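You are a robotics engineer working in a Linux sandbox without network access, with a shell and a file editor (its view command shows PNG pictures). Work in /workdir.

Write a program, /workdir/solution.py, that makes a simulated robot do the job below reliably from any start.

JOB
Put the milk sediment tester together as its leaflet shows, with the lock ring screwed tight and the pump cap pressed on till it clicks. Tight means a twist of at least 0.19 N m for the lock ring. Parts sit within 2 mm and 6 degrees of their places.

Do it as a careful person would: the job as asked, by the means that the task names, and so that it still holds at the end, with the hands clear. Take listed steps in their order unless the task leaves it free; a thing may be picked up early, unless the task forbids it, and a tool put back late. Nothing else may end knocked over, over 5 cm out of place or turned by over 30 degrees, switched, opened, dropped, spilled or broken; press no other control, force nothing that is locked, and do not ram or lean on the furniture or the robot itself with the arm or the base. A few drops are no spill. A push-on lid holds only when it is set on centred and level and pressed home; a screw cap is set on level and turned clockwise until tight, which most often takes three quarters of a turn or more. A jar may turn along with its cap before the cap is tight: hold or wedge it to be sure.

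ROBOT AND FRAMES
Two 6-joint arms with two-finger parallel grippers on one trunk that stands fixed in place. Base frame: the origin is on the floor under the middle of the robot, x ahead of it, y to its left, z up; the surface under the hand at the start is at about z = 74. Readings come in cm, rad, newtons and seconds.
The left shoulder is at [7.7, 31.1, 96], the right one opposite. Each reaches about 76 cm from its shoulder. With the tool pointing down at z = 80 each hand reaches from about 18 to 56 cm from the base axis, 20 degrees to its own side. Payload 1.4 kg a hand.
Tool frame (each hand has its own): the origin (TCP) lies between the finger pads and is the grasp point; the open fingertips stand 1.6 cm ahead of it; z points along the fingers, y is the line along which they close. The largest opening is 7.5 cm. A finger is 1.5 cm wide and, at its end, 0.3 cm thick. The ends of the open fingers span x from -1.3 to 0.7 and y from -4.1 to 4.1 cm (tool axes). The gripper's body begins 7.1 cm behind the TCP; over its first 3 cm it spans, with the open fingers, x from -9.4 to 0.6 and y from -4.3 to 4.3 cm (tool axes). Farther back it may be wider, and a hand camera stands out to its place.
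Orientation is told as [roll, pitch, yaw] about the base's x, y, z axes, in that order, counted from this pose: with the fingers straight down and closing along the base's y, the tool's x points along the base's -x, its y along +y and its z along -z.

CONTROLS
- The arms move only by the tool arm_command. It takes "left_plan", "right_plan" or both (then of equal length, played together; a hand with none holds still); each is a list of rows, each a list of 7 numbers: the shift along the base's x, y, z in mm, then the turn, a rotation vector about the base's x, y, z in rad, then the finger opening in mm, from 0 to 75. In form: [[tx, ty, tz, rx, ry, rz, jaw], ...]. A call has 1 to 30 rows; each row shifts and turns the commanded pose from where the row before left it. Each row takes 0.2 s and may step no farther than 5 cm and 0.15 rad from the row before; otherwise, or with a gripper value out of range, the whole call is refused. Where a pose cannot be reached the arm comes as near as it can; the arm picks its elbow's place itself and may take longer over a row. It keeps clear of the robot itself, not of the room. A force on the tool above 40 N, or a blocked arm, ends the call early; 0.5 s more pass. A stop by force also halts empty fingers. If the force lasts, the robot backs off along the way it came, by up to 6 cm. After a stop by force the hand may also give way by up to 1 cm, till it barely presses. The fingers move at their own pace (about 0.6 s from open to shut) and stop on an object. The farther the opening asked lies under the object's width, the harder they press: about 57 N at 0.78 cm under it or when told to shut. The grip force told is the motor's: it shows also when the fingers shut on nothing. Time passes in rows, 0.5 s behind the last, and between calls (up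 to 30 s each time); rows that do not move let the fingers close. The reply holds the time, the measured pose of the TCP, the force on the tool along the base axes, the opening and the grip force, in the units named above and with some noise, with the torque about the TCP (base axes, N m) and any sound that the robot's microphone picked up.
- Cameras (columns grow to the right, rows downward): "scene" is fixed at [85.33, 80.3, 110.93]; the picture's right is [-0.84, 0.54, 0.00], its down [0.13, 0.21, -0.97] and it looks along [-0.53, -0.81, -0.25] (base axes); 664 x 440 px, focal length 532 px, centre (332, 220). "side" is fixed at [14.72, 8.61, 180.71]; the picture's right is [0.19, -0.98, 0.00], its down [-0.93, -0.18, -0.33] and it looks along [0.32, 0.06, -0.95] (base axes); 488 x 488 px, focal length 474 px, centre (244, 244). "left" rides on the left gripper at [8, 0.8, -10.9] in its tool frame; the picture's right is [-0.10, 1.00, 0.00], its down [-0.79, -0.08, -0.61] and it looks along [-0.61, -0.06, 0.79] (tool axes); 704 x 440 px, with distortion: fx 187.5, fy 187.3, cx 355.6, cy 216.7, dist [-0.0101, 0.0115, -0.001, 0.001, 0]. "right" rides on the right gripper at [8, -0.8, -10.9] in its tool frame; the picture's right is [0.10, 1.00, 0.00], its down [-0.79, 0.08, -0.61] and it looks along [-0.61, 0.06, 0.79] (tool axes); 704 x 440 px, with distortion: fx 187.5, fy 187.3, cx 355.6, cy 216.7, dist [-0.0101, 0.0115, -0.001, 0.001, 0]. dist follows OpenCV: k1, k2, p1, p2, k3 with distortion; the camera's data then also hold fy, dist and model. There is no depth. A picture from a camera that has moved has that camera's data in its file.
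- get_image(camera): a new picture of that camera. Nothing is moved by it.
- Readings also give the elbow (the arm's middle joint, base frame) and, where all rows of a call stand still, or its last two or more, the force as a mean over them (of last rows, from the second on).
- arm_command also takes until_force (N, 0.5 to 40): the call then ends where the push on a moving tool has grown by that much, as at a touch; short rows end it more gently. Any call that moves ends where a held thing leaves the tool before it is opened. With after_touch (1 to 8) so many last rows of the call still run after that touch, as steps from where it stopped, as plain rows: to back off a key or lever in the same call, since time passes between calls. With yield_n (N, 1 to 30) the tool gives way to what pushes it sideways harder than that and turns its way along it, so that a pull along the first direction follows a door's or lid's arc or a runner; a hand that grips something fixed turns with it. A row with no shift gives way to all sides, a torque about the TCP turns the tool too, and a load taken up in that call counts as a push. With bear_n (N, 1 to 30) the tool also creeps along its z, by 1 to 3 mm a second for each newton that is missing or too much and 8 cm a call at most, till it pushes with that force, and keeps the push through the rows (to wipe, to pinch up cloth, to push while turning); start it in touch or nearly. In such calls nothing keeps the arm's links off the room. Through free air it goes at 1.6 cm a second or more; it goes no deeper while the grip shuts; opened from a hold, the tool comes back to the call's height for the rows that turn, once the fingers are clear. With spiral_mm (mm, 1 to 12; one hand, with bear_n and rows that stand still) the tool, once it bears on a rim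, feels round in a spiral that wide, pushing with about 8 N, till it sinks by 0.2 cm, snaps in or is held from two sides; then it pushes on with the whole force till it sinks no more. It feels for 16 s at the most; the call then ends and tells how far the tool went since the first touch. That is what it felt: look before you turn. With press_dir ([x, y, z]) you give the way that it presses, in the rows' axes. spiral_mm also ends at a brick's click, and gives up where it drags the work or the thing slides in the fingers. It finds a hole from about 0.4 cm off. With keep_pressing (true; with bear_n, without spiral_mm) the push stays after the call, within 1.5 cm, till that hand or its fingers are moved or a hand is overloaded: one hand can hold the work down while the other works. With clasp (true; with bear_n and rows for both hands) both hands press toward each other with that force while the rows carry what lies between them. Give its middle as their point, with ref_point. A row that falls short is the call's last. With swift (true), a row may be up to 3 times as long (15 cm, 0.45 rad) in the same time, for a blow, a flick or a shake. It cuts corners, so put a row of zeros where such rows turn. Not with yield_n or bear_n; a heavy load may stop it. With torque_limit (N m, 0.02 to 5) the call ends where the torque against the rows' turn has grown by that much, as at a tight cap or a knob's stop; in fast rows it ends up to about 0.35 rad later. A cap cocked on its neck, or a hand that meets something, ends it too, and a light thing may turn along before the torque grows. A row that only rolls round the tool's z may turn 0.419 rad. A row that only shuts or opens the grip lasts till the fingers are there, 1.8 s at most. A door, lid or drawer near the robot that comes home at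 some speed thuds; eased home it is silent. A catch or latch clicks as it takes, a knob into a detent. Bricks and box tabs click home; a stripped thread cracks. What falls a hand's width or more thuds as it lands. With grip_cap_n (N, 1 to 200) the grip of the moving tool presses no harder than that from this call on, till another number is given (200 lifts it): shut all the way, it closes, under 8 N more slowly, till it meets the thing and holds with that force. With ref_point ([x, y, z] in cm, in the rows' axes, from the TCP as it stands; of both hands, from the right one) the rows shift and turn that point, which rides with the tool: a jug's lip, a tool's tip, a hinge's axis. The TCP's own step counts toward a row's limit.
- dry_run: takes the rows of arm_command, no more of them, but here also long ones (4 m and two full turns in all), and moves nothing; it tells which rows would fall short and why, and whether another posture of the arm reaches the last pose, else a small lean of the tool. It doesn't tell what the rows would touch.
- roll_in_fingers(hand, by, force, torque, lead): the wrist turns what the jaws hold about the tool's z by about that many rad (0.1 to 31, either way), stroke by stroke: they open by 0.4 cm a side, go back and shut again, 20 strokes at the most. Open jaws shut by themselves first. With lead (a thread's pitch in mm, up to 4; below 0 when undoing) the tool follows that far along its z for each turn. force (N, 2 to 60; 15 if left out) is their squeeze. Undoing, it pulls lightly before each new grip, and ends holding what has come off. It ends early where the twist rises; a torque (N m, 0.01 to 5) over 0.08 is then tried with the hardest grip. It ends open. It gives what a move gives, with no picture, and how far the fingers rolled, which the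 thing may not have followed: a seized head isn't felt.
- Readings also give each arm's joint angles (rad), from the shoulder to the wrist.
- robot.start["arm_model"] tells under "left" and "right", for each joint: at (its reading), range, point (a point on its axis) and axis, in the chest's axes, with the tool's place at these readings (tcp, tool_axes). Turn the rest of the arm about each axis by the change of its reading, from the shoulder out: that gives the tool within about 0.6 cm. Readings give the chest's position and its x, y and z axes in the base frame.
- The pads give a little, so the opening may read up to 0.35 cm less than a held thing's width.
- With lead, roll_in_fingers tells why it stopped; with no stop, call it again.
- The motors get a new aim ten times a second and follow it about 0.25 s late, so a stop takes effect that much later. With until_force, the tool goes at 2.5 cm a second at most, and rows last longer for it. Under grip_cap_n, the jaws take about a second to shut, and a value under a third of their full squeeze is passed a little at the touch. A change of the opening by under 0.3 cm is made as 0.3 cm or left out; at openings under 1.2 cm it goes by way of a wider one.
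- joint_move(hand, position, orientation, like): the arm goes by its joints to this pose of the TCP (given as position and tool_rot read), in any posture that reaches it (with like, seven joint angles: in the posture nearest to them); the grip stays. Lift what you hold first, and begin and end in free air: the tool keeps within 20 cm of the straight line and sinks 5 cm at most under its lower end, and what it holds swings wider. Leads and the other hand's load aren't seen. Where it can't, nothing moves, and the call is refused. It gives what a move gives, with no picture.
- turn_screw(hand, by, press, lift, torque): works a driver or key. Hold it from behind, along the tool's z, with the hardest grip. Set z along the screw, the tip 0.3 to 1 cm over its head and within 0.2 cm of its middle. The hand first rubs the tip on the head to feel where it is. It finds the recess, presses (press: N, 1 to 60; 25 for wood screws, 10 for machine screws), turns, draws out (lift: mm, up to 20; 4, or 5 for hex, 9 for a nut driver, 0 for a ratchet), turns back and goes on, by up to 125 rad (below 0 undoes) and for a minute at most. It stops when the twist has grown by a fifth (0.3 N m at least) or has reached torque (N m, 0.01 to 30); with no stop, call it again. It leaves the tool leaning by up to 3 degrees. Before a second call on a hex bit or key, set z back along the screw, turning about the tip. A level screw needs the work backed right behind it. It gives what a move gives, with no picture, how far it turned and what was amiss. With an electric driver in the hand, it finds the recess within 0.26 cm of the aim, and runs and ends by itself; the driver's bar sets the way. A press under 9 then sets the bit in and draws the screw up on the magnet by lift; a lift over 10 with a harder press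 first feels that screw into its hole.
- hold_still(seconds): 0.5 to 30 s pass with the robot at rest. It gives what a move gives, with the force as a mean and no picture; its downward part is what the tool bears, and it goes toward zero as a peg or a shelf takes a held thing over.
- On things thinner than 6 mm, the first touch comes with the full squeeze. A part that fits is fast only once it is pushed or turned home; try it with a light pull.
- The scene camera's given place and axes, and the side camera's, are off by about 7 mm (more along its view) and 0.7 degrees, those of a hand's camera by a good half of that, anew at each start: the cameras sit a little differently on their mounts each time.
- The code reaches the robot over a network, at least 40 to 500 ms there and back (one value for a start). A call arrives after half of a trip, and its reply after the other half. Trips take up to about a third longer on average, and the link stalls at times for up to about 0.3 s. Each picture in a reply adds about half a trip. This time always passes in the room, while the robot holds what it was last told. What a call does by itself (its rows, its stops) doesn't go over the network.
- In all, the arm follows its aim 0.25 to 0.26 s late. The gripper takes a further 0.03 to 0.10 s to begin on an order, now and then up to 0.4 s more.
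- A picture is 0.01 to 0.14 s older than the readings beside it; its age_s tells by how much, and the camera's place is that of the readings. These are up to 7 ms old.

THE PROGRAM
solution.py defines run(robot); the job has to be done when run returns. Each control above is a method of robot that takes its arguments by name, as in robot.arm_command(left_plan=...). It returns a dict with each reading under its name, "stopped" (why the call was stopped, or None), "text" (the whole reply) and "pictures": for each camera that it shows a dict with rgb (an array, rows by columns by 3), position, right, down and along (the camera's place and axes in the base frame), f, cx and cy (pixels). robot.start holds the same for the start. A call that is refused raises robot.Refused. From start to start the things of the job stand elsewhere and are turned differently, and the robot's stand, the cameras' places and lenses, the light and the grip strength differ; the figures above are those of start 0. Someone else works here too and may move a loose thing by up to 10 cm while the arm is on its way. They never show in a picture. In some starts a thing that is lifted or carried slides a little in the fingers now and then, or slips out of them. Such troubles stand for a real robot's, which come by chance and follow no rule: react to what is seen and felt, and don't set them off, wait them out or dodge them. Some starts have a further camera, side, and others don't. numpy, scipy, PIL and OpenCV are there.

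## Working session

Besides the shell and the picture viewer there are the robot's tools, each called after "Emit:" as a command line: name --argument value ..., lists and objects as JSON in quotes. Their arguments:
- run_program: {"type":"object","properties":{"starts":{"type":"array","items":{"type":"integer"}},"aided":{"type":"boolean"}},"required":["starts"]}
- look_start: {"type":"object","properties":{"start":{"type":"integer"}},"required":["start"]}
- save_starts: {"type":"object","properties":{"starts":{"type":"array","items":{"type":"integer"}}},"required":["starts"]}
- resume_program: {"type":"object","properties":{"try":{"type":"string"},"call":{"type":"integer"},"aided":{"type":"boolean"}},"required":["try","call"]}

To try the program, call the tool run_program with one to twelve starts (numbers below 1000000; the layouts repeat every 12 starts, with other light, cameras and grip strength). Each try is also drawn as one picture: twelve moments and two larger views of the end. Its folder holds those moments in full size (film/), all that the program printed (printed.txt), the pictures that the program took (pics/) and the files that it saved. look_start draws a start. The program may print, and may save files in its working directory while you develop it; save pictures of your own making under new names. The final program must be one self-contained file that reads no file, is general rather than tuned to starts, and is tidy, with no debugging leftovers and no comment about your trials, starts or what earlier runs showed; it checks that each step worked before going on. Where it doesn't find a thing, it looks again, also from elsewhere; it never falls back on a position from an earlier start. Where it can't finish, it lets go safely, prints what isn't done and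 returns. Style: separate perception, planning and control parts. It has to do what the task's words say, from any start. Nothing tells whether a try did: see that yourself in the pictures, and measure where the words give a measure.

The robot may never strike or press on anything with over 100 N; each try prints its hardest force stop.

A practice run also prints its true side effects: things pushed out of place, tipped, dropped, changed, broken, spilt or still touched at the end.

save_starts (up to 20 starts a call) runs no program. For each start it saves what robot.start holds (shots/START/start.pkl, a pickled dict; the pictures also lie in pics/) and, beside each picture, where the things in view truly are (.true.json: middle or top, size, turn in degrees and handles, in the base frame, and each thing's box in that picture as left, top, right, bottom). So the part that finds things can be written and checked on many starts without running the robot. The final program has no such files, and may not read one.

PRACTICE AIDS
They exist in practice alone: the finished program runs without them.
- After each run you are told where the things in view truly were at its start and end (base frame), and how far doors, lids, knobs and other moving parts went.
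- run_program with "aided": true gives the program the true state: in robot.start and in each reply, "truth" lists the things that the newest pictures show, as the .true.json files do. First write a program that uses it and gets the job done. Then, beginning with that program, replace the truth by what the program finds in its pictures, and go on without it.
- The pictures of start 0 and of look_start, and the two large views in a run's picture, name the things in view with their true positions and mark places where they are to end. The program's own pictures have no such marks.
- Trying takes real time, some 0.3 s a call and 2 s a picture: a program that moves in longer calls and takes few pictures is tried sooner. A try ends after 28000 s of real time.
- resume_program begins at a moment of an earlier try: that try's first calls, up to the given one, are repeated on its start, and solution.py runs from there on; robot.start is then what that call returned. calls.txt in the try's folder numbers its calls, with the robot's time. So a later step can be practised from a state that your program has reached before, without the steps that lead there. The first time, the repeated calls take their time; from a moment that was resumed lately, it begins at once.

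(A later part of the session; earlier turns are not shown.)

```bash
cd /workdir; cat src/d_calib.py src/e_find.py
```

```text
# ======================================================================================
# Perception: landmarks, and the calibration of the arms by them
# ======================================================================================

class ArmErrors(Estimate):
    """How an arm truly stands, given its readings: offsets of the joints, the tool and the base, and sag."""
    size = 20
    USUAL = np.r_[np.zeros(6), 0.0007, 0.0002, 0.006, np.zeros(11)]
    SPREAD = np.r_[0.008, 0.006, 0.006, 0.05, 0.03, 0.05, 0.0005, 0.0006, 0.003, 0.004, 0.002, [0.08] * 3, [0.004] * 3, [0.25] * 3]
    PLAY = np.array([0.001, 0.0007, 0.0007, 0.001, 0.0012, 0.0012])  # what no calibration explains

    def __init__(self, arm, mount):
        self.arm, self.mount = arm, mount
        self.values = self.prior = self.USUAL
        self.information = np.diag(self.SPREAD ** -2.0)
        self.last_joints = self.last_play = np.zeros(6)
        home = Pose(arm.base + (25, 0, 96), TOOL_DOWN)  # here the readings are about right whatever the offsets
        self.base_shift = np.c_[-arm.jacobian(arm.inverse(home), home.p)[:3], np.zeros((3, 11)), np.eye(3)]

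    def error(self):
        return self.values - self.prior

    def step(self, delta):
        self.values = self.values + delta

    @property
    def tool_offset(self):
        return Pose(self.values[11:14], rot(self.values[14:17]))

    def bend(self, q, with_play=True):
        nearness = np.exp(-0.5 * (norm(q - self.last_joints, axis=-1, keepdims=True) / 0.3) ** 2) if with_play else 0
        return self.values[:6] + np.r_[0, self.values[6:11]] * self.arm.weight_torques(q) + nearness * self.last_play

    def tool(self, q, with_play=True):
        """The true pose of the tool at these joint readings."""
        return self.arm.forward(q + self.bend(q, with_play)).shifted(self.base_shift @ self.values) @ self.tool_offset

    def readings_for(self, pose):
        q = self.arm.inverse((pose @ self.tool_offset.inverse).shifted(-self.base_shift @ self.values))
        return q - self.bend(q - self.bend(q - self.values[:6]))

    def keep(self):
        """Make the present estimate the prior of the next."""
        self.prior, self.information = self.values, np.linalg.inv(self.covariance)

    def note_play(self, view):
        """Remember by how much a picture found the hand off its calibrated pose."""
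        tool = view.pose @ self.mount.inverse
        J = self.arm.jacobian(view.joints, tool.p) * np.repeat([1, 15], 3)[:, None]
        miss = tool.minus(self.tool(view.joints, False)) * np.repeat([1, 15], 3)
        self.last_joints, self.last_play = view.joints, np.linalg.solve(J.T @ J + 4 * np.eye(6), J.T @ miss)


class HandView(View):
    """A picture from a hand's camera, posed by the arm's readings. It ties the camera to the arm."""

    def __init__(self, picture, errors, joints, gripper, others):
        super().__init__(picture)
        self.errors, self.joints, self.gripper, self.others = errors, joints, gripper, others
        self.pose = errors.tool(joints) @ errors.mount
        self.firmness = 1.0  # less where a load may bend the arm

    def features(self):
        return features(self)

    @property
    def tool(self):
        return self.pose @ self.errors.mount.inverse

    @property
    def blockers(self):
        return [Body(self.gripper, self.tool), *self.others]

    def linearise(self):
        errors, q = self.errors, self.joints
        tool = errors.tool(q, False)
        camera = tool @ errors.mount
        Jq = errors.arm.jacobian(q + errors.values[:6], camera.p - errors.base_shift @ errors.values)
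        Jt = np.block([[tool.R, np.cross(tool.R.T, camera.p - tool.p).T], [np.zeros((3, 3)), tool.R]])
        J = np.c_[np.eye(6), -Jq, -(Jq * errors.arm.weight_torques(q))[:, 1:], -Jt, np.zeros((6, 3))]
        J[:3, 6:] -= errors.base_shift
        W = np.linalg.inv((Jq * errors.PLAY ** 2) @ Jq.T + np.diag(np.repeat([0.025, 0.0006], 3) ** 2))
        miss = self.pose.minus(camera)
        W = self.firmness * W / np.sqrt(1 + miss @ W @ miss / 40)
        return [self, errors], J.T @ W @ J, J.T @ W @ miss


def camera_mount(shots):
    """The camera's pose in the tool frame, from where it sees the fingers. shots: (picture, tool, opening)."""
    views, fingers = [View(picture) for picture, _, _ in shots], Body(None, Pose()).believe(0.4, 0.005)
    shifts = lattice(1.2, 0.15)
    merit = -0.02 * (shifts ** 2).sum(1)
    for view, (_, tool, opening) in zip(views, shots):
        view.pose, fingers.shape = tool.inverse @ view.pose, Gripper(opening)
        merit += agreement([view], fingers, shifts=shifts)[0] / len(shots)
    fingers.pose = Pose(shifts[merit.argmax()])
    for reach in (3, 2, 1.5):
        outlines = []
        for view, (_, _, opening) in zip(views, shots):
            fingers.shape = Gripper(opening)
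            outlines.append(Outline(view, fingers))
            outlines[-1].search(reach)
        for _ in range(3):
            solve_step([fingers], outlines)
    return fingers.pose.inverse @ views[0].pose


def features(view, scale=300.0):
    """Rays and descriptors of the picture's distinctive spots, leaving out those on the hands.

    The wide picture is first mapped stereographically, so that a spot looks alike all over it.
    """
    def rays_at(pixels):
        a = (pixels - (400, 310)) / (2 * scale)
        r2 = (a * a).sum(-1, keepdims=True)
        return np.concatenate([2 * a, 1 - r2], -1) / (1 + r2)

    X = view.pose.apply(60 * rays_at(np.stack(np.meshgrid(np.arange(800), np.arange(620)), -1).reshape(-1, 2)))
    grey = view.sample(view.project(X), cv2.cvtColor(view.rgb, cv2.COLOR_RGB2GRAY)).reshape(620, 800)
    keys, descriptors = cv2.SIFT_create(2500, contrastThreshold=0.012).detectAndCompute(grey, None)
    if not keys:
        return np.zeros((0, 3)), np.zeros((0, 128), np.float32)
    rays = rays_at(np.array([k.pt for k in keys]) - 0.25)
    X = view.pose.apply(60 * rays)
    free = view.frames(X, 8) & ~np.any([b.shape.hides(b.pose.local(X), b.pose.local(view.pose.p), 0.6) for b in view.blockers], 0)
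    return rays[free], np.sqrt(descriptors / descriptors.sum(1, keepdims=True))[free]


class Matches:
    """Spots of the room that two views share: the rays to each must lie in one plane with both cameras."""
    NOISE = 0.0025  # rad

    def __init__(self, first, second, tolerance):
        self.views, self.tolerance = [first, second], tolerance
        (a, one), (b, other) = first.features, second.features
        self.rays = a[:0], b[:0]
        if min(len(a), len(b)) < 20 or norm(first.pose.p - second.pose.p) < 2:
            return
        alike = one @ other.T
        best, (next_best, top) = alike.argmax(1), np.partition(alike, -2, axis=1)[:, -2:].T
        own = np.flatnonzero((1 - top < 0.62 * (1 - next_best)) & (alike.argmax(0)[best] == np.arange(len(best))))
        self.rays = a[own], b[best[own]]
        self.select(np.abs(self.misses()[0]) < tolerance)
        if len(self) >= 12 and tolerance > 0.03:
            _, good = cv2.findEssentialMat(*[r[:, :2] / r[:, 2:] for r in self.rays], np.eye(3), cv2.USAC_MAGSAC, 0.999, 0.006)
            self.select(np.zeros(len(self), bool) if good is None else good.ravel() > 0)

    def __len__(self):
        return len(self.rays[0])

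    def select(self, which):
        self.rays = self.rays[0][which], self.rays[1][which]

    def misses(self):
        """Angles by which the rays miss each other, and their derivatives by both cameras' poses."""
        a, b = (rays @ view.pose.R.T for rays, view in zip(self.rays, self.views))
        baseline = self.views[1].pose.p - self.views[0].pose.p
        t = unit(baseline)
        ta, tb, ab = np.cross(t, a), np.cross(t, b), np.cross(a, b)
        spread = np.sqrt((ta * ta + tb * tb).sum(1) + 0.01)
        by_shift = (ab - np.outer(ab @ t, t)) / norm(baseline)
        return ab @ t / spread, np.c_[-by_shift, np.cross(tb, a), by_shift, np.cross(b, ta)] / spread[:, None]

    def points(self):
        """Where the spots are, as far as their rays cross clearly."""
        a, b = (rays @ view.pose.R.T for rays, view in zip(self.rays, self.views))
        across = np.cross(a, b)
        depth = (np.cross(self.views[1].pose.p - self.views[0].pose.p, b) * across).sum(1) / ((across ** 2).sum(1) + 1e-9)
        return (self.views[0].pose.p + depth[:, None] * a)[(norm(across, axis=1) > 0.08) & (np.abs(self.misses()[0]) < 0.004)]

    def linearise(self):
        miss, J = self.misses()
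        scale = max(2.5 * np.median(np.abs(miss)), 0.002)
        w = 1 / (1 + (miss / scale) ** 2) ** 2 / (self.NOISE ** 2 + scale ** 2 / 8)
        return self.views, (J.T * w) @ J, (J.T * w) @ miss


# ======================================================================================
# Perception: finding the foot and the parts
# ======================================================================================

class Colour:
    """A colour as logarithms of red/green, blue/green and brightness, each relative to the bench's."""

    def __init__(self, usual, spread):
        self.usual, self.spread = np.array(usual), np.array(spread)

    def likeness(self, view, X, shaded=False):
        rgb = (view.sample(view.project(X), method=cv2.INTER_LINEAR) + 1) / view.bench_colour
        found = np.log(np.stack([rgb[..., 0] / rgb[..., 1], rgb[..., 2] / rgb[..., 1], rgb.mean(-1)], -1))
        miss = (found - self.usual) / self.spread
        if shaded:
            miss = 0.6 * np.dstack([miss[..., 0], miss[..., 1], miss[..., 2].clip(min=0)])[0]
        return np.exp(-0.125 * (miss ** 2).sum(-1) ** 2)

    def votes(self, views, X, scene=(), shaded=False):
        """How alike the views that see each point find it, from 0 to 1."""
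        seen = np.array([view.sees(X, scene) for view in views])
        return (np.array([self.likeness(view, X, shaded) for view in views]) * seen).sum(0) / (seen.sum(0) + 0.5)


TEAL = Colour((-0.42, 0.14, -0.55), (0.2, 0.08, 0.5))
WHITE = Colour((0.17, 0.09, 0.45), (0.06, 0.05, 0.24))
GLASSY = Colour((0.15, 0.09, 0.3), (0.06, 0.05, 0.3))
CREAM = Colour((0.2, -0.02, 0.53), (0.06, 0.045, 0.18))
BLUE = Colour((-0.45, 0.92, -0.7), (0.45, 0.35, 0.7))
BRASS = Colour((0.32, -1.25, -0.6), (0.17, 0.55, 0.9))
RED = Colour((1.15, -0.1, -0.5), (0.3, 0.2, 0.6))


def spread_axes(tilts, count):
    """Directions at these tilts from upright, count of them for each."""
    tilt, heading = combinations(deg(tilts), np.arange(count) * 2 * np.pi / count)
    return level(heading) * np.sin(tilt)[:, None] + np.outer(np.cos(tilt), UP)


class Part(Body):
    """A loose part of the tester; its pose is None while it is not known."""

    def __init__(self, name, shape, seat, grip, gates, colour, core, clarity, usual_axes=(UP,)):
        super().__init__(shape, None)
        self.name, self.grip, self.gates, self.colour, self.usual_axes = name, grip, gates, colour, usual_axes
        self.seat = seat  # how high over the bench its foot is in the finished tester
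        self.core = core  # (r, z) of the circle on which its colour shows best
        self.clarity = clarity  # the agreement that its edges usually reach
        self.probes = core[0] * level(np.arange(12) * np.pi / 6) + core[1] * UP
        self.symmetric = shape in (SIEVE, SEAL, PAD)
        self.in_hand = None  # its pose in the tool's frame, while it is held
        self.doubt = 0.6  # how far off that may be
        self.last_seen = None  # where to begin a search for it
        self.to_fasten = shape in (LOCK, CAP)

    @property
    def middle(self):
        return self.pose.apply(UP * self.shape.height / 2)

    def pinch(self, in_hand):
        """At this pose in the tool's frame: the middle of the stretch of its axis between the fingers, or None."""
        X = in_hand.apply(np.outer(np.linspace(0, self.shape.height, 30), UP))
        beyond = np.max([X[:, 2] - 1.6, X[:, 0] - 0.6, 0.64 * X[:, 2] - 0.77 * X[:, 0] - 1.52, 0 * X[:, 0]], 0)
        return X[beyond < beyond.min() + 0.05].mean(0) if beyond.min() < 0.4 else None

    def posed(self, core_middle, axis):
        return Body(self.shape, Pose(core_middle - self.core[1] * axis, rot_between(UP, axis)))

    def merits(self, views, bodies, scene, shaded=False):
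        """How well the pictures bear out that the part is each of the bodies: about 1 if so, under 0.5 if not.

        Edges that the things around account for are no evidence.
        """
        near = [thing for thing in scene if min(thing.gap(body.pose.p) for body in bodies) < self.shape.height + 5]
        rivals = [[Outline(view, thing, scene) for thing in near] for view in views]
        merits = []
        for body in bodies:
            score, count = 0.0, 5.0
            for view, others in zip(views, rivals):
                outline = Outline(view, body, scene, 3.0)
                count += 0.25 * outline.weight.sum()
                for other in others:
                    outline.cede(other)
                support, weight = outline.support()
                score, count = score + support[0], count + 0.75 * weight
            colour = self.colour.votes(views, body.pose.apply(self.probes), scene, shaded).mean()
            merits.append(score / count / self.clarity * (1 if self.shape is SIEVE else min(0.3 + 2.5 * colour, 1)))  # the sieve mirrors the room
        return merits

    def merit(self, views, scene):
        return self.merits(views, [self], scene, shaded=True)[0]

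    def matches(self, views, poses, shifts, scene, freedom, shaded=True, count=4):
        """Slide and fit the part from each of the poses; gives (merit, pose) for the most promising outcomes."""
        peaks = []
        for pose in poses:
            score = agreement(views, Body(self.shape, pose), scene, shifts)[0]
            for _ in range(3):
                k = score.argmax()
                peaks.append((score[k], Body(self.shape, pose.shifted(shifts[k]))))
                score[norm(shifts - shifts[k], axis=1) < 0.55] = -1
        bodies = [body for _, body in sorted(peaks, key=first, reverse=True)[:count]]
        for body in bodies:
            fit(views, [body], [body.believe(*freedom)], (3, 2, 1.5), scene)
        return list(zip(self.merits(views, bodies, scene, shaded), (body.pose for body in bodies))) if bodies else []


def parts_in_order():
    """The parts in the order in which the leaflet has them fitted."""
    return [
        Part("drain insert", INSERT, 5.8, Grip(4.48, 8, 0.55, 1.35, 30, 0.3), [Gate(FOOT, NECK_TOP, 1.05)], WHITE, (1.6, 1.8), 0.57),
        Part("sieve disc", SIEVE, 7.7, Grip(3.46, 6, 0.3, 0.52, 30), [Gate(INSERT, 2.3, 0.28)], WHITE, (1, 0.6), 0.6),
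        Part("seal ring", SEAL, 8.1, Grip(4.48, 3, 0.55, 0.4, 30), [Gate(SIEVE, 1.0, 0.48)], BLUE, (2.03, 0.7), 0.68),
        Part("filter pad", PAD, 8.7, Grip(3.35, 1, 0.3, 0.05, 25), [Gate(SEAL, 1.4, -0.08)], CREAM, (1, 0.25), 0.85),
        Part("tester barrel", BARREL, 9.1, Grip(3.7, 10, 0.9, 6, 45, 7), [Gate(SEAL, 1.4, 0.27, 0.1)], GLASSY, (1.8, 0.5), 0.32),
        Part("lock ring", LOCK, 6.05, Grip(5.7, 20, 0.9, 2.9, 57, 2.9),
             [Gate(BARREL, 10, 1.5, 0.2), Gate(BARREL, 10, 1.5, 0.08, 4), Gate(BARREL, 0.8, 1, 0.1), Gate(FOOT, NECK_TOP, 0.35)],
             BRASS, (2.5, 2.5), 0.68),
        Part("pump cap", CAP, 18.0, Grip(4.8, 15, 0.9, 0, 60, 6.0), [Gate(BARREL, 10, 0.95, 0.08)], RED, (1.5, 5.39), 0.62, spread_axes([90], 24)),
    ]


def lowest(body):
    """The height of a turned body's lowest point."""
    rims = np.array([(r, z) for r, *ends in body.shape.drums for z in ends])
    rise = body.pose.axis[2]
    heights = rims[:, 1] * rise - rims[:, 0] * np.sqrt(max(1 - rise ** 2, 0))
    if body.shape.ball:
        heights = np.append(heights, body.shape.ball[1] * rise - np.interp(rise ** 2, (0, 1), body.shape.ball[::2]))
    return body.pose.p[2] + heights.min()


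def surface_points(shape):
    round_it = level(np.arange(10) * np.pi / 5)
    rings = [r * round_it + UP * z for r, z0, z1 in shape.drums for z in np.linspace(z0, z1, 2 + int((z1 - z0) / 2))]
    if shape.ball:
        rings.append(UP * shape.ball[1] + np.array(shape.ball)[[0, 0, 2]] * spread_axes([20, 55, 90], 8))
    return np.vstack(rings)


def colour_spots(views, colour, radius, area, heights, scene, count):
    """The likeliest middles of a circle of this colour. area: (pose, half sizes) of a level rectangle."""
    step, (frame, half) = 0.3, area
    ticks = [np.arange(-h, h + step, step) for h in half]
    flat = frame.apply(np.array(combinations(*ticks, [0.0])).T) * (1, 1, 0)
    seen = np.array([view.sees(flat + UP * np.mean(heights)) for view in views])
    r = step * np.hypot(*np.meshgrid(*[np.arange(-18, 19)] * 2))
    circle, round_it = (np.exp(-0.5 * ((r - at) / 0.3) ** 2) for at in (radius, radius + 1.7))
    spots = []
    for z in heights:
        X = flat + UP * z
        votes = (np.array([colour.likeness(view, X) for view in views]) * seen).sum(0) / (seen.sum(0) + 1)
        merit = cv2.filter2D((votes ** 2).reshape(len(ticks[0]), -1), -1, circle / circle.sum() - 1.5 * round_it / round_it.sum())
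        peaks = np.flatnonzero((merit >= cv2.dilate(merit, np.ones((5, 5)))) & (merit > 0.003))
        spots += [(merit.flat[k], X[k]) for k in peaks]
    chosen = []
    for _, spot in sorted(spots, key=first, reverse=True):
        if len(chosen) < count and all(norm(spot - other) > 1.8 for other in chosen) and all(b.gap(spot) > 0.1 for b in scene):
            chosen.append(spot)
    return chosen


def best_views(views, point, scene, count):
    """The views that show the surroundings of a point largest and clearest."""
    X = point + lattice(1.5, 1.5)
    worth = np.array([view.sees(X, scene).mean() ** 2 / norm(view.pose.p - point) for view in views])
    return [views[k] for k in np.argsort(-worth)[:count] if worth[k] > 0]


def slide_to_best(views, bodies, shifts, scene=()):
    """Move each body by the shift at which the pictures agree most with it; gives the best bodies first."""
    scores = []
    for body in bodies:
        score = agreement(views, body, scene, shifts)[0]
        body.pose = body.pose.shifted(shifts[score.argmax()])
        scores.append(score.max())
    return [bodies[k] for k in np.argsort(scores)[::-1]]


def find_foot(views):
    """The tester's foot and its tray, or None."""
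    flat = np.eye(3)[:2]
    for spot in colour_spots(views, TEAL, 3.2, (Pose((52, 0, 0)), (26, 40)), [BENCH + 3.5], (), 4):
        near = best_views(views, spot, (), 8)
        turns = heading_of(spot) + deg(np.arange(-90, 90, 5))
        guesses = [Body(FOOT, Pose((*spot[:2], BENCH), axis_rot(2, turn))) for turn in turns]
        guesses = slide_to_best(near, guesses, lattice(2.1, 0.3, flat))[:3]
        for foot in guesses:
            fit(near, [foot], [foot.believe(1, (0.01, 0.01, 0.1))], (4, 3, 2))
        foot = max(guesses, key=lambda guess: agreement(near, guess)[0])
        if agreement(near, foot)[0] > 0.4:
            sides = [Body(TRAY, foot.pose @ Pose(R=axis_rot(2, turn)) @ TRAY_BESIDE_FOOT) for turn in (0, np.pi)]
            tray = slide_to_best(views, sides, lattice(2.1, 0.3, flat), [foot])[0]
            fit(views, [tray], [tray.believe(1, (0.01, 0.01, 0.1))], (3, 2), [foot])
            foot.pose = foot.pose @ Pose(R=axis_rot(2, np.pi * sides.index(tray)))
            return foot, tray
    return None


def find_leaflet(points, foot):
    """The board that leans behind the foot, from spots on its print, with the space behind it. Or None."""
    P = foot.pose.local(points)
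    P = P[(P[:, 0] > 6) & (P[:, 0] < 45) & (np.abs(P[:, 1]) < 45) & (P[:, 2] > 1) & (P[:, 2] < 32)]
    turns, leans = combinations(deg(np.arange(-30, 31, 1.5)), deg(np.arange(0, 50, 1.5)))
    axes = axis_rot(2, turns) @ axis_rot(1, leans)
    counts = np.array([np.convolve(np.histogram(P @ R[:, 0], 250, (0, 50))[0], np.ones(3), "same") for R in axes])
    k, depth = np.unravel_index(counts.argmax(), counts.shape)
    on = P @ axes[k]
    on = on[np.abs(on[:, 0] - 0.2 * (depth + 0.5)) < 0.5]
    if len(on) < 30:
        return None
    left, right = np.percentile(on[:, 1], (2, 98))
    depth = np.median(on[:, 0])
    board = Block((8, max(right - left + 6, 2 * LEAFLET_WIDTH - (right - left) - 6), 32), 0.1, 0)
    return Body(board, foot.pose @ Pose(R=axes[k]) @ Pose((depth + 4, (left + right) / 2, depth * np.tan(leans[k]) - 1)))


def hover(body, scene):
    """How far a body's lowest point is over the nearest flat top that lies under it: the bench's, the tray's or the foot's."""
    under = (body.pose.apply(surface_points(body.shape)) + body.pose.apply(UP * body.shape.height / 2)) / 2 * (1, 1, 0)
    tops = [z for thing in scene for z in FLAT_TOPS.get(thing.shape, ()) if thing.gap(under + UP * (BENCH + z - 0.2)).min() < 0.3]
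    return min(lowest(body) - BENCH - np.array([0, *tops]), key=abs)


def plausibility(part, pose, scene):
    """1 for a pose in which the part can be at rest, less for one without support, 0 for one inside something."""
    body, mates = Body(part.shape, pose), [gate.mate for gate in part.gates if gate.mate is not FOOT]
    probes = pose.apply(part.probes)
    gaps = [thing.gap(np.vstack([pose.apply(surface_points(part.shape)), probes])).min() for thing in scene]
    inside = [thing.hides(probes, pose.p + 50 * UP).mean() > 0.6 if thing.shape in mates else gap < -0.4 for thing, gap in zip(scene, gaps)]
    if any(inside) or lowest(body) < BENCH - 0.5:
        return 0
    tilt = angle_between(pose.axis, UP)
    if min(tilt, np.pi - tilt, abs(tilt - np.pi / 2)) > deg(8):
        return 1 if min(gaps) < 0.4 else 0.7
    return 1 if min(gaps) < 0.4 else 1 - 0.5 * min(abs(hover(body, scene)), 0.5)


def find_part(part, views, area, scene, hints=(), heights=()):
    """Search the area for the part: at rest in its usual attitude, at rest in any, and then anyhow. Gives (merit, pose)."""
    anyhow = np.vstack([UP, spread_axes([15, 30], 12), spread_axes([45, 60, 75, 90], 18)])
    if not part.symmetric:
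        anyhow = np.vstack([anyhow, -anyhow[:-18]])
    usual = -lowest(part.posed(np.zeros(3), part.usual_axes[0]))
    spots = colour_spots(views, part.colour, part.core[0], area, BENCH + np.array([usual, 2.5, *heights]), scene, 10)
    flat = np.eye(3)[:2]
    trials = [*((hint, anyhow, lattice(3.4, 0.2, flat)) for hint in hints if part.symmetric),
              *((spot, part.usual_axes, lattice(1.8, 0.15, flat)) for spot in spots),
              *((spot, anyhow, lattice(1.2, 0.2, flat)) for spot in spots[:2]),
              *((spot, anyhow, lattice(1.05, 0.35)) for spot in (*hints, *spots[:2]))]
    best = 0, None
    for spot, axes, shifts in trials:
        near = best_views(views, spot, scene, 6)
        bodies = [part.posed(spot, axis) for axis in axes if near]
        poses = [body.pose if shifts[:, 2].any() else body.pose.shifted(-hover(body, scene) * UP) for body in bodies]
        found = part.matches(near, poses, shifts, scene, (0.5, 0.1), shaded=False, count=3 + len(poses) // 12)
        best = max([best, *((merit * plausibility(part, pose, scene), pose) for merit, pose in found)], key=first)
        if best[0] > 0.85:
            break
    return best
```

```bash
cd /workdir; cat src/e_state.py
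```

```text
# ======================================================================================
# Perception: keeping track of the work place
# ======================================================================================

class WorkPlace:
    """What is known of the bench, kept up to date from the hands' pictures."""
    SURE = 0.75  # the merit from which a part counts as found

    def __init__(self):
        self.parts, self.stack = parts_in_order(), []
        self.foot = self.tray = self.leaflet = None

    @property
    def things(self):
        return [self.foot, self.tray, *(part for part in self.parts if part.pose is not None)]

    @property
    def area(self):
        return self.foot.pose @ Pose((-2, 0, 0)), (20, 38)

    @property
    def next_part(self):
        """The part that is to be fitted or fastened next; None when the tester is complete."""
        return next((part for part in self.parts if part not in self.stack or part.to_fasten), None)

    def others(self, part):
        return [thing for thing in self.things if thing is not part]

    def thing(self, shape):
        return next(thing for thing in self.things if thing.shape is shape)

    def at_turn_of(self, part):
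        """The work place as it will be when all that comes before this part has been fitted."""
        later = copy.copy(self)
        later.stack = [copy.copy(earlier) for earlier in self.parts[:self.parts.index(part)]]
        for earlier in later.stack:
            earlier.pose = self.seat_of(earlier)
        later.parts = later.stack + self.parts[len(later.stack):]
        return later

    def seat_of(self, part):
        return self.foot.pose.shifted(UP * part.seat)

    def middle_of(self, gate):
        """The point to aim at: the middle of the gate, moved within its play toward the tester's axis."""
        middle = self.thing(gate.mate).pose.apply(UP * gate.height)
        inward = (self.foot.pose.p - middle) * (1, 1, 0)
        return middle + unit(inward) * min(0.6 * norm(inward), 0.6 * gate.play)

    def calibrate(self, views):
        """Learn the arms' errors from what the views share, and find the foot, its tray and the leaflet."""
        errors = list({id(view.errors): view.errors for view in views}.values())
        matches = [m for m in (Matches(a, b, 0.25) for a, b in itertools.combinations(views, 2)) if len(m) >= 12]
        for _ in range(8):
            solve_step([*views, *errors], [*matches, *views])
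        found = find_foot(views)
        if found is None:
            return False
        for body in found:
            body.believe((5, 5, 0.02), (0.001, 0.001, 0.1), pose=Pose((*body.pose.p[:2], BENCH), axis_rot(2, heading_of(body.pose.R[:, 0]))))
        fit(views, found, [*views, *errors, *found], (3, 2, 2, 1.5), factors=[*matches, *views])
        for one in errors:
            one.keep()
        self.foot, self.tray = found
        self.leaflet = find_leaflet(np.vstack([m.points() for m in matches]), self.foot)
        return True

    def register(self, views, free=(), reaches=(3, 2, 1.5), learn=False):
        """Refine the views by the foot and what stands on it, together with the free bodies."""
        errors = [view.errors for view in views if learn]
        fixed = [body for body in (self.foot, self.tray, *self.stack) if body not in free]
        fit(views, [*fixed, *free], [*views, *errors, *free], reaches, self.things, views)
        for one in errors:
            one.keep()
        for view in views:
            view.errors.note_play(view)

    def locate(self, views, learn=False):
        """Register fresh views, which the arms' readings may have placed some millimetres off."""
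        shifts = lattice(0.75, 0.15)
        for view in views:
            scores, counts = zip(*(Outline(view, body, self.things, 3.0).support(shifts) for body in (self.foot, self.tray, *self.stack)))
            view.pose = view.pose.shifted(-shifts[np.argmax(sum(scores) / (sum(counts) + 50) - 0.15 * (shifts ** 2).sum(1))])
        self.register(views, learn=learn)

    def search(self, part, views):
        """Look for a part all over the work place. Gives the best match, which it takes if that is sure."""
        scene = [thing for thing in (*self.others(part), self.leaflet) if thing is not None]
        hints, heights = [], []
        if part.last_seen is not None:
            hints, heights = [part.last_seen], [5.2, part.seat + part.core[1]]
        elif part.shape is SIEVE:
            hints = [self.tray.pose.apply(2.3 * UP)]
        merit, pose = find_part(part, views, self.area, scene, hints, heights)
        part.pose = pose if merit > self.SURE else None
        return merit, pose

    def lose(self, part):
        """Note that a part is not where it was thought to be, nor is anything that stood on it."""
        for lost in self.stack[self.stack.index(part):] if part in self.stack else [part]:
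            lost.last_seen, lost.pose = lost.middle, None
        self.stack = [member for member in self.stack if member.pose is not None]

    def presence(self, part, view):
        """How clearly a view shows a part about where it is thought to be; None if the view can't tell."""
        scene = self.others(part)
        if norm(view.pose.p - part.middle) > 35 or view.sees(part.pose.apply(surface_points(part.shape)), scene).mean() < 0.8:
            return None
        return agreement([view], part, scene, lattice(0.6, 0.15))[0].max() / part.clarity

    def expect_at_rest(self, part):
        """Take as the prior of a loose part that it lies flat on something, where it nearly does."""
        plumb = np.sign(part.pose.axis[2]) * UP
        flat = angle_between(part.pose.axis, plumb) < deg(9)
        pose = part.pose.turned(rot_between(part.pose.axis, plumb), part.middle) if flat else part.pose
        drop = hover(Body(part.shape, pose), self.things)
        drop = drop if abs(drop) < 0.7 else 0
        return part.believe((0.5, 0.5, 0.03 if drop and flat else 0.1), 0.004 if flat else 0.04, pose=pose.shifted(-drop * UP))

    def track(self, part, views, reach=0.6, learn=False):
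        """Follow up a loose part near where it was; tells whether it is there."""
        before, scene = part.pose, self.others(part)
        self.locate(views)
        shifts = (lattice(reach, 0.15, np.eye(3)[:2]) + lattice(0.3, 0.15, [UP])[:, None]).reshape(-1, 3)
        found = part.matches(views, [part.pose], shifts, scene, (0.3, 0.01))
        part.pose = max(found, key=lambda match: match[0] - 0.1 * norm(match[1].p - before.p))[1]
        if part.symmetric and part.pose.axis[2] < -0.3:
            part.pose = part.pose.turned(rot(np.pi * part.pose.R[:, 0]), part.middle)
        self.register(views, [self.expect_at_rest(part)], learn=learn)
        if part.merit(views, scene) > 0.5:
            return True
        part.pose = before
        return False

    def track_held(self, part, views):
        """Measure a held part and the top of the stack; the first view is that of the hand that holds it."""
        scene = self.others(part)
        part.pose = views[0].tool @ part.in_hand
        if part.pinch(part.in_hand) is None:
            return 0
        self.locate(views)
        tool, pinch = views[0].tool, part.pinch(part.in_hand)
        expected, pivot = tool @ part.in_hand.shifted(pinch * (0, -1, 0)), tool.apply(pinch)
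        swung = [expected.turned(rot(angle * tool.R[:, 1]), pivot) for angle in deg([0, 4, -4, 9, -9, 17, -17, 28, -28])]
        freedom = (0.12, 0.03 + 0.01 * part.grip.low, 0.12), (0.015, 0.05, 0.015), tool.R

        def worth(match):
            slide, swing = norm(match[1].apply(expected.local(pivot)) - pivot), angle_between(match[1].axis, expected.axis)
            return match[0] - 0.4 * slide / (1 + slide) - 0.3 * swing if part.pinch(tool.inverse @ match[1]) is not None else -1

        found = [(0, expected), *part.matches(views, swung[:5], lattice(part.doubt, 0.15, tool.R.T[::2]), scene, freedom)]
        part.pose = max(found, key=worth)[1]
        if part.merit(views[:1], scene) < 0.6:
            part.pose = max(found + part.matches(views, swung, lattice(1.5, 0.15, tool.R.T[::2]), scene, freedom), key=worth)[1]
        self.register(views, [part.believe(*freedom), *self.stack[-4:]], (2, 1.5))
        if part.pinch(views[0].tool.inverse @ part.pose) is None:
            return 0
        part.in_hand, part.doubt = views[0].tool.inverse @ part.pose, 0.15 if len(views) > 1 else 0.6
        return part.merit(views, scene)

    def add_to_stack(self, part):
        """Take it that a part sits level on the stack, about where it was measured."""
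        offset = (part.pose.p - self.seat_of(part).p) * (1, 1, part.shape in (LOCK, CAP))
        part.pose = self.seat_of(part).shifted(offset)
        self.stack.append(part.believe((0.03, 0.03, 0.01), 0.008 if part.shape is BARREL else 0.002))

    def inspect(self, part, views):
        """Measure a part that was let go on the stack; gives the merit of the best match."""
        scene, part.pose = self.others(part), None
        self.locate(views)
        poses = [Pose(self.seat_of(part).p + 0.5 * UP, rot_between(UP, axis)) for axis in (UP, *spread_axes([12], 6))]
        shifts = (lattice(0.3, 0.15, np.eye(3)[:2]) + lattice(0.6, 0.15, [UP])[:, None]).reshape(-1, 3)
        merit, part.pose = max(part.matches(views, poses, shifts, scene, (0.15, 0.05)), key=first)
        self.register(views, [part.believe(0.15, 0.03), *self.stack[-4:]], (2, 1.5))
        return merit if part.pose.p[2] > self.seat_of(part).p[2] - 0.3 else 0

    def check_stack(self, views):
        """Make sure that the part that was fitted last is still in its place."""
        if self.stack and self.stack[-1].merit(views, self.others(self.stack[-1])) < 0.3:
            name = self.stack[-1].name
            self.lose(self.stack[-1])
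            raise Failure(f"the {name} is no longer in its place")

    def fault_of(self, part):
        """What is wrong with the way a part sits on the stack, if anything."""
        offset = part.pose.p - self.seat_of(part).p
        if offset[2] > {LOCK: 0.85, CAP: 0.4}.get(part.shape, 0.15) or angle_between(part.pose.axis, UP) > deg(4.5):
            return "it does not sit properly"
        if norm(offset[:2]) > {PAD: 0.3, BARREL: 0.22, LOCK: 0.22, CAP: 0.35}.get(part.shape, 0.16):
            return "it is off centre"
        return None
```

```bash
cd /workdir; cat src/f_plan.py
```

```text
# ======================================================================================
# Planning: clearances, routes, grasps and viewpoints
# ======================================================================================

def box_body(frame, low, high):
    low, high = np.array(low, float), np.array(high, float)
    return Body(Block(high - low, 0.1, 0), frame @ Pose((*(low + high)[:2] / 2, low[2])))


TRUNK = box_body(Pose(), (-30, -50, 0), (12, 50, 91))


def obstacles(place, but=None):
    """The known things, and the room that is left to whatever stands beside and behind the work place."""
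    if place.foot is None:
        return [TRUNK]
    frame = place.foot.pose
    beside = [((-40, 39, 0), (40, 99, 10)), ((-40, -99, 0), (40, -39, 10)), ((-40, -99, 0), (40, -50, 35)),
              ((15, 33, 0), (60, 99, 28)), ((15, -99, 0), (60, -33, 28))]
    spout = box_body(frame, (4, -0.6, 0), (9, 0.6, 3.2))
    behind = place.leaflet or box_body(frame, (12, -33, 0), (60, 33, 28))
    return [TRUNK, spout, behind, *(box_body(frame, *box) for box in beside), *place.others(but)]


class ArmBulk:
    """An arm as an obstacle for the other one, with the berth that the robot itself keeps."""
    HAND = np.array([(-1, 0, -1, 4), (-3.5, 0, -6, 6), (-4.4, 0, -12, 5.5), (-4.4, 0, -17, 4.5), (2.5, 0, -11, 3), (8.5, 0, -11.8, 2.5)])
    BERTH = 1.5

    def __init__(self, hand, joints):
        tools = hand.errors.tool(np.atleast_2d(joints))
        links, radii = hand.arm.link_spheres(np.atleast_2d(joints) + hand.errors.values[:6])
        self.middles = np.concatenate([tools.apply(self.HAND[:, :3]), links], 1).reshape(-1, 3)
        self.radii = np.tile(np.r_[self.HAND[:, 3], radii], len(links)) + self.BERTH

    def gap(self, X):
        return (cdist(X.reshape(-1, 3), self.middles) - self.radii).min(1).reshape(X.shape[:-1])


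class Space:
    """The room that an arm has, with its fingers at one opening and perhaps a part in them."""

    def __init__(self, hand, obstacles, opening, load=None, floor=BENCH):
        self.arm, self.errors, self.tried, self.obstacles, self.floor = hand.arm, hand.errors, hand.tried, obstacles, floor
        self.spheres = Gripper(opening).spheres
        if load is not None:
            self.spheres = np.vstack([self.spheres, np.pad(load.in_hand.apply(surface_points(load.shape)), ((0, 0), (0, 1)))])

    def gaps(self, q):
        """For each row of joint angles, the gap at each sphere of the hand and the arm."""
        links, radii = self.arm.link_spheres(q + self.errors.values[:6])
        X = np.concatenate([self.errors.tool(q).apply(self.spheres[:, :3]), links], 1)
        return np.min([X[..., 2] - self.floor, *(body.gap(X) for body in self.obstacles)], 0) - np.r_[self.spheres[:, 3], radii]

    def clearance(self, q):
        return self.gaps(q).min(1)

    def span(self, a, b):
        """About how far the hand travels between two sets of joint angles."""
        return norm((a - b) * (45, 45, 35, 25, 20, 10), axis=-1)


def plan_route(space, start, goal):
    """Joint angles to pass, in straight lines, on a short way to the goal that is as clear as can be had."""
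    for margin, growth in ((2.0, 0.15), (1.5, 0.06), (0.7, 0.0)):
        route = route_with(space, start, goal, margin, growth)
        if route is not None:
            return route
    raise Failure("there is no clear way for the arm")


def route_with(space, start, goal, margin, growth):
    """A route that keeps the margin, or near its ends gains clearance at this rate; None if there is none."""
    ends = space.errors.tool(np.array([start, goal]))
    rise, back, end = combinations([0, 3, 7, 13, 20], [0, 3, 7, 13], [0, 1])
    vias = ends[end].shifted(np.outer(rise, UP) + back[:, None] * unit((space.arm.base - ends.p[end]) * (1, 1, 0)))
    swivel, reach, tilt = combinations(np.linspace(start[0], goal[0], 3), [24, 34], deg([10, 40]))
    homes = Pose(space.arm.base + reach[:, None] * level(swivel) + UP * (BENCH + 26), tool_axes(swivel, tilt))
    nodes = np.vstack([space.errors.readings_for(vias[rise + back > 0]), space.errors.readings_for(homes)])
    nodes = np.vstack([start, goal, nodes[space.arm.leeway(nodes) > deg(2)]])
    at_ends = space.clearance(nodes[:2]) - 0.2

    def clear(q):
        growing = [gap + growth * space.span(q, at) for gap, at in zip(at_ends, nodes)]
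        return space.clearance(q) >= np.minimum(margin, np.minimum(*growing))

    nodes = nodes[clear(nodes)]
    costs, checked = space.span(nodes[:, None], nodes) + 4, set()
    while True:
        lengths, before = dijkstra(costs, indices=0, return_predecessors=True)
        if not np.isfinite(lengths[1]):
            return None
        path = [1]
        while path[0]:
            path.insert(0, before[path[0]])
        legs = [leg for leg in zip(path, path[1:]) if leg not in checked]
        if not legs:
            return nodes[path[1:]]
        for a, b in legs:
            checked.add((a, b))
            if not clear(np.linspace(nodes[a], nodes[b], 2 + int(costs[a, b] / 1.5))).all():
                costs[a, b] = costs[b, a] = np.inf
                break


def way_out(tool):
    """The direction in which open fingers leave a part."""
    return unit(UP - tool.axis)


def access(tools, rise):
    """Shifts from a tool's pose at a part along the ways in and out: with open fingers, and up with the part."""
    return [0 * UP, 3 * way_out(tools), 6 * way_out(tools), *np.outer(np.linspace(3, rise, 1 + int(rise / 5)), UP)]


def awkwardness(space, tools, shifts, allowance=0.15):
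    """How ill each pose suits the arm, counting the poses shifted from it too; infinite if it won't do."""
    q = np.array([space.errors.readings_for(tools.shifted(shift)) for shift in shifts])
    leeway = space.arm.leeway(q).min(0)
    cost = 3 * (1 - leeway / deg(16)).clip(min=0) ** 2 + 0.5 * (q[0, :, 4] - np.pi / 2) ** 2 + 0.15 * q[0, :, 5] ** 2
    cost[(leeway < deg(3)) | (tools.apply(space.spheres[:, :3])[..., 2].min(1) < space.floor - allowance)] = np.inf
    for pose in space.tried:
        cost += 1.5 * np.exp(-((tools.p - pose.p) ** 2).sum(1) / 9 - 4 * ((tools.R - pose.R) ** 2).sum((1, 2)))
    tips = np.flatnonzero(space.spheres[:, 2] > -0.5)
    near, far = np.full((2, len(cost)), 9.0)
    for stage in q:
        rows = np.flatnonzero(np.isfinite(cost))
        gaps = space.gaps(stage[rows])
        near[rows] = np.minimum(near[rows], gaps[:, tips].min(1))
        far[rows] = np.minimum(far[rows], np.delete(gaps, tips, 1).min(1))
        cost[np.minimum(near, far) < -allowance] = np.inf
    return cost + 6 * (0.25 - near).clip(min=0) + 3 * (1 - far / 1.2).clip(min=0) ** 2


class Holds:
    """The ways to hold a part: tool poses in its frame, by kind (rows) and by azimuth (columns)."""
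    ANGLES = deg([-90, -75, -60, -45, -30, -20, -10, 0, 10, 20, 25, 30, 35, 40, 45, 50, 53, 56, 59, 62, 66, 70, 75, 80, 90])
    INVERTED_ANGLES = deg([-78, -66, -55, -45, -35, 0, 20, 30, 40, 50, 56, 66, 78])
    BALL_ANGLES = deg([-135, -110, -90, -65, -40, 0, 40, 65, 90, 110, 135])
    AZIMUTHS = deg(np.arange(0, 360, 10))

    def __init__(self, part):
        grip, shape = part.grip, part.shape
        self.opening = min(grip.width + 1.5, 7.5)
        tools, angles = [self.tools_at(self.ANGLES, grip.depth, grip.low)], [self.ANGLES]
        if grip.low_inverted is not None:
            inverted = Pose(UP * shape.height, axis_rot(0, np.pi))
            tools.append(inverted @ self.tools_at(self.INVERTED_ANGLES, grip.depth, grip.low_inverted))
            angles.append(np.pi - self.INVERTED_ANGLES)
        costs = [((angle - deg(grip.angle)) / deg(25)) ** 2 for angle in angles]
        if shape.ball:
            R = tool_axes(*np.meshgrid(self.AZIMUTHS, self.BALL_ANGLES))
            tools.append(Pose(UP * shape.ball[1] - times(R, (-0.3, 0, 0.7)), R))
            costs.append(np.full(len(R), 20.0))
        self.tools = Pose(np.concatenate([t.p for t in tools]), np.concatenate([t.R for t in tools]))
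        spheres = Gripper(self.opening).spheres
        room = (shape.gap(self.tools[:, 0].apply(spheres[:, :3])) - spheres[:, 3]).min(1)
        self.costs = np.where(room > 0, np.concatenate(costs), np.inf)

    @classmethod
    def tools_at(cls, angles, depth, low, azimuths=None):
        azimuths = cls.AZIMUTHS if azimuths is None else azimuths
        angle, azimuth = np.meshgrid(angles, azimuths, indexing="ij")
        inset = np.where(angle > 0, np.maximum(depth, 0.6 * np.cos(angle) ** 2), 0.6)
        point = Gripper.CORNER - inset[..., None] * (1, 0, 0) - (0, 0, depth)
        height = low + depth * np.cos(angle) + inset * np.abs(np.sin(angle))
        R = tool_axes(azimuth, angle)
        return Pose(height[..., None] * UP - times(R, point), R)

    def rate(self, space, pose, rise, kinds=None):
        """The awkwardness of each hold with the part at this pose, where it must also move up by rise."""
        costs = np.full(self.tools.p.shape[:2], np.inf)
        kinds = np.isfinite(self.costs if kinds is None else self.costs + kinds)
        tools = pose @ self.tools[kinds]
        tools = Pose(tools.p.reshape(-1, 3), tools.R.reshape(-1, 3, 3))
        costs[kinds] = (awkwardness(space, tools, access(tools, rise)) + 4 * tools.R[:, 2, 1] ** 2).reshape(-1, len(self.AZIMUTHS))
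        return costs


@dataclasses.dataclass
class Transfer:
    """One carry of a part: by which hand, how held, and to its seat or else to a stage."""
    hand: object
    opening: float
    hold: Pose
    stage: Pose = None
    cost: float = 0.0


def entry_rise(place, part):
    """How far over its seat a part begins its way down."""
    gate = part.gates[0]
    return place.thing(gate.mate).pose.p[2] + gate.height + 2.5 - place.seat_of(part).p[2]


def crowding(hand, tools):
    """A cost for tool poses at the tester that leave the other hand no good view from the side."""
    wanted = heading_of(tools.p - hand.arm.base) - hand.side * deg(15)
    return 2 * wrapped(heading_of(tools.R[..., 1]) - np.pi / 2 - wanted) ** 2


def blindness(space, part, tools, place):
    """A cost for tool poses from which other things hide the part from the hand's camera."""
    eyes = (tools @ space.errors.mount).p
    hidden = [np.any([thing.hides(eyes.reshape(-1, 3), point) for thing in place.others(part) if thing.gap(point) < 15] or [False], 0)
              for point in part.pose.apply(part.probes[::3] + 0.2 * UP)]
    return 1.5 * np.broadcast_to(np.mean(np.broadcast_arrays(*hidden), 0), eyes.size // 3).reshape(eyes.shape[:-1]) ** 2


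def best_transfer(place, part, hands, later=None):
    """The best way to take a part to its seat, or to a stage from which there is a better one.

    With later, the work place as it will be at the part's turn, it is taken to a stage in any case.
    """
    holds, seat, then = Holds(part), place.seat_of(part), later or place
    spaces = [Space(hand, obstacles(place, but=part), holds.opening) for hand in hands]
    picks = np.array([holds.rate(space, part.pose, 3) + blindness(space, part, part.pose @ holds.tools, place) for space in spaces])
    seats = np.array([holds.rate(Space(hand, obstacles(then, but=part), holds.opening), seat, entry_rise(then, part))
                      + crowding(hand, seat @ holds.tools) for hand in hands])
    seats -= min(seats.min(), 1e9)

    def best(starts, ends, stage=None):
        costs = starts.min(2) + ends.min(2) + holds.costs * (1 if stage is None else 0.1)
        h, kind = np.unravel_index(costs.argmin(), costs.shape)
        return Transfer(hands[h], holds.opening, holds.tools[kind, starts[h, kind].argmin()], stage, costs[h, kind])

    options = [] if later else [best(picks, seats)]
    if later or options[0].cost > 6:
        useful = np.minimum(picks.min(2), seats.min(2))
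        for stage in stages(place, part, hands):
            there = np.array([holds.rate(space, stage, 3, kinds) for space, kinds in zip(spaces, useful)])
            options.append(best(picks, there, stage))
            options[-1].cost += best(there, seats).cost + 4 + 0.02 * norm(stage.p - part.pose.p) - 0.5 * min(options[-1].cost, 6)
    return min(options, key=lambda option: option.cost, default=Transfer(None, 0, None, cost=np.inf))


def plan_transfer(place, hands):
    """The part to move next, and how. One that the growing tester would shut in is moved out beforehand."""
    part = place.next_part
    if part.shape is BARREL:
        for waiting in place.parts[place.parts.index(part) + 1:]:
            later = place.at_turn_of(waiting)
            cost = best_transfer(later, waiting, hands).cost
            if cost > 8 and (early := best_transfer(place, waiting, hands, later)).cost < cost - 2:
                return waiting, early
    transfer = best_transfer(place, part, hands)
    if not np.isfinite(transfer.cost):
        raise Failure("there is no way to take hold of it")
    return part, transfer


def plan_setting(space, hand, part, goals, rise):
    """The tool pose that best sets a held part at one of the goals, turned anyhow about its own axis."""
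    spins = Pose(np.zeros((72, 3)), axis_rot(2, deg(np.arange(0, 360, 5))))
    options = [goal @ spins @ part.in_hand.inverse for goal in goals]
    tools = Pose(np.vstack([o.p for o in options]), np.vstack([o.R for o in options]))
    costs = awkwardness(space, tools, access(tools, rise), 0.35) + 4 * tools.R[:, 2, 1] ** 2 + crowding(hand, tools)
    if not np.isfinite(costs.min()):
        raise Failure("it can't be set down as it is held")
    return tools[costs.argmin()]


def free_spots(place, part):
    """Spots on the bench with room for the part and a hand round it, the roomiest first."""
    spots = place.foot.pose.apply(np.array(combinations(np.arange(-14, 3, 2), np.arange(-26, 27, 2), [0])).T)
    room = np.min([body.gap(spots + UP * z) for body in obstacles(place, but=part) for z in (0.3, 2.5)], 0)
    order = np.argsort(-np.minimum(room, 9) + 0.05 * norm(spots - part.pose.p, axis=1))
    return spots[order][room[order] > part.shape.radius + 2]


def stages(place, part, hands):
    """Poses in which the part could be laid down for a new hold."""
    spots = free_spots(place, part)
    for hand in hands:
        near = spots[np.abs(norm((spots - hand.arm.base)[:, :2], axis=1) - 36) < 6]
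        for spot in near[:1]:
            radial = heading_of(spot - hand.arm.base)
            for axis in (UP, *level(radial + deg([0, 45, -45, 90, -90, 180]))):
                if axis[2] or part.shape.height > 2:
                    body = Body(part.shape, Pose(spot - 0.5 * part.shape.height * axis, rot_between(UP, axis)))
                    yield body.pose.shifted(UP * (BENCH - lowest(body)))


def plan_viewpoint(space, probe, targets, scene, distances, elevations, across=None):
    """Joint angles from which the hand's camera sees the targets well; if asked, at right angles to a heading."""
    azimuth, elevation, distance, pan, dip = combinations(deg(np.arange(-135, 136, 15)), deg(elevations), distances,
                                                          deg([-40, -20, 0, 20, 40]), deg([12, 26]))
    eyes = targets.mean(0) + distance[:, None] * (np.outer(np.sin(elevation), UP) - np.cos(elevation)[:, None] * level(azimuth))
    R = tool_axes(azimuth + pan, np.pi / 2 - elevation - dip)
    tools = Pose(eyes - R @ space.errors.mount.p, R)
    q = space.errors.readings_for(tools)
    leeway = space.arm.leeway(q)
    cost = 0.12 * distance + 2 * np.abs(elevation - deg(elevations[0])) + (1 - leeway / deg(15)).clip(min=0) ** 2 + 0.3 * (q[:, 4] - np.pi / 2) ** 2
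    if across is not None:
        cost += 3 * np.cos(azimuth - across) ** 2
    order = np.argsort(cost)
    order = order[leeway[order] > deg(4)]
    order = order[space.clearance(q[order]) > 1.5][:40]
    if not len(order):
        raise Failure("there is no place to look from")
    for k in order:
        probe.pose = tools[k] @ space.errors.mount
        cost[k] += 4 * (1 - probe.sees(targets, scene).mean())
    return q[order[cost[order].argmin()]]


def plan_strokes(place, ring, hands):
    """The hand for screwing the ring, and its poses along a stroke with the ring at z = 0."""
    headings, best = deg(np.arange(130, -131, -5)), (np.inf,)
    for hand, tilt in itertools.product(hands, deg([63, 66, 69])):
        space = Space(hand, obstacles(place, but=ring), 7.5)
        tools = Holds.tools_at([tilt], 0.9, 2.7, headings)[0].shifted(place.foot.pose.p)
        costs = awkwardness(space, tools.shifted(UP * ring.seat), [0 * UP, UP])
        for count in (21, 17, 13, 9):
            worst = np.lib.stride_tricks.sliding_window_view(costs, count).max(1)
            k = worst.argmin()
            best = min(best, (worst[k] + 40 / count, hand, tools[k:k + count]), key=first)
    if not np.isfinite(best[0]):
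        raise Failure("there is no room to turn it")
    return best[1:]


def plan_press(place, cap, hands):
    """The hold on the cap with which a push down asks least of the soft wrist."""
    holds, best = Holds(cap), (np.inf,)
    for hand in hands:
        costs = holds.rate(Space(hand, obstacles(place, but=cap), holds.opening), cap.pose, 3)
        for index in zip(*np.nonzero(np.isfinite(costs[:len(Holds.ANGLES)]) & (Holds.ANGLES[:, None] > deg(28)))):
            q = hand.errors.readings_for(cap.pose @ holds.tools[index])
            levers = hand.arm.jacobian(q + hand.errors.values[:6], cap.pose.p)[2]
            cost = costs[index] + 0.5 * np.abs(levers[3:]).max()
            best = min(best, (cost, Transfer(hand, holds.opening, holds.tools[index])), key=first)
    if not np.isfinite(best[0]):
        raise Failure("there is no way to take hold of it")
    return best[1]
```

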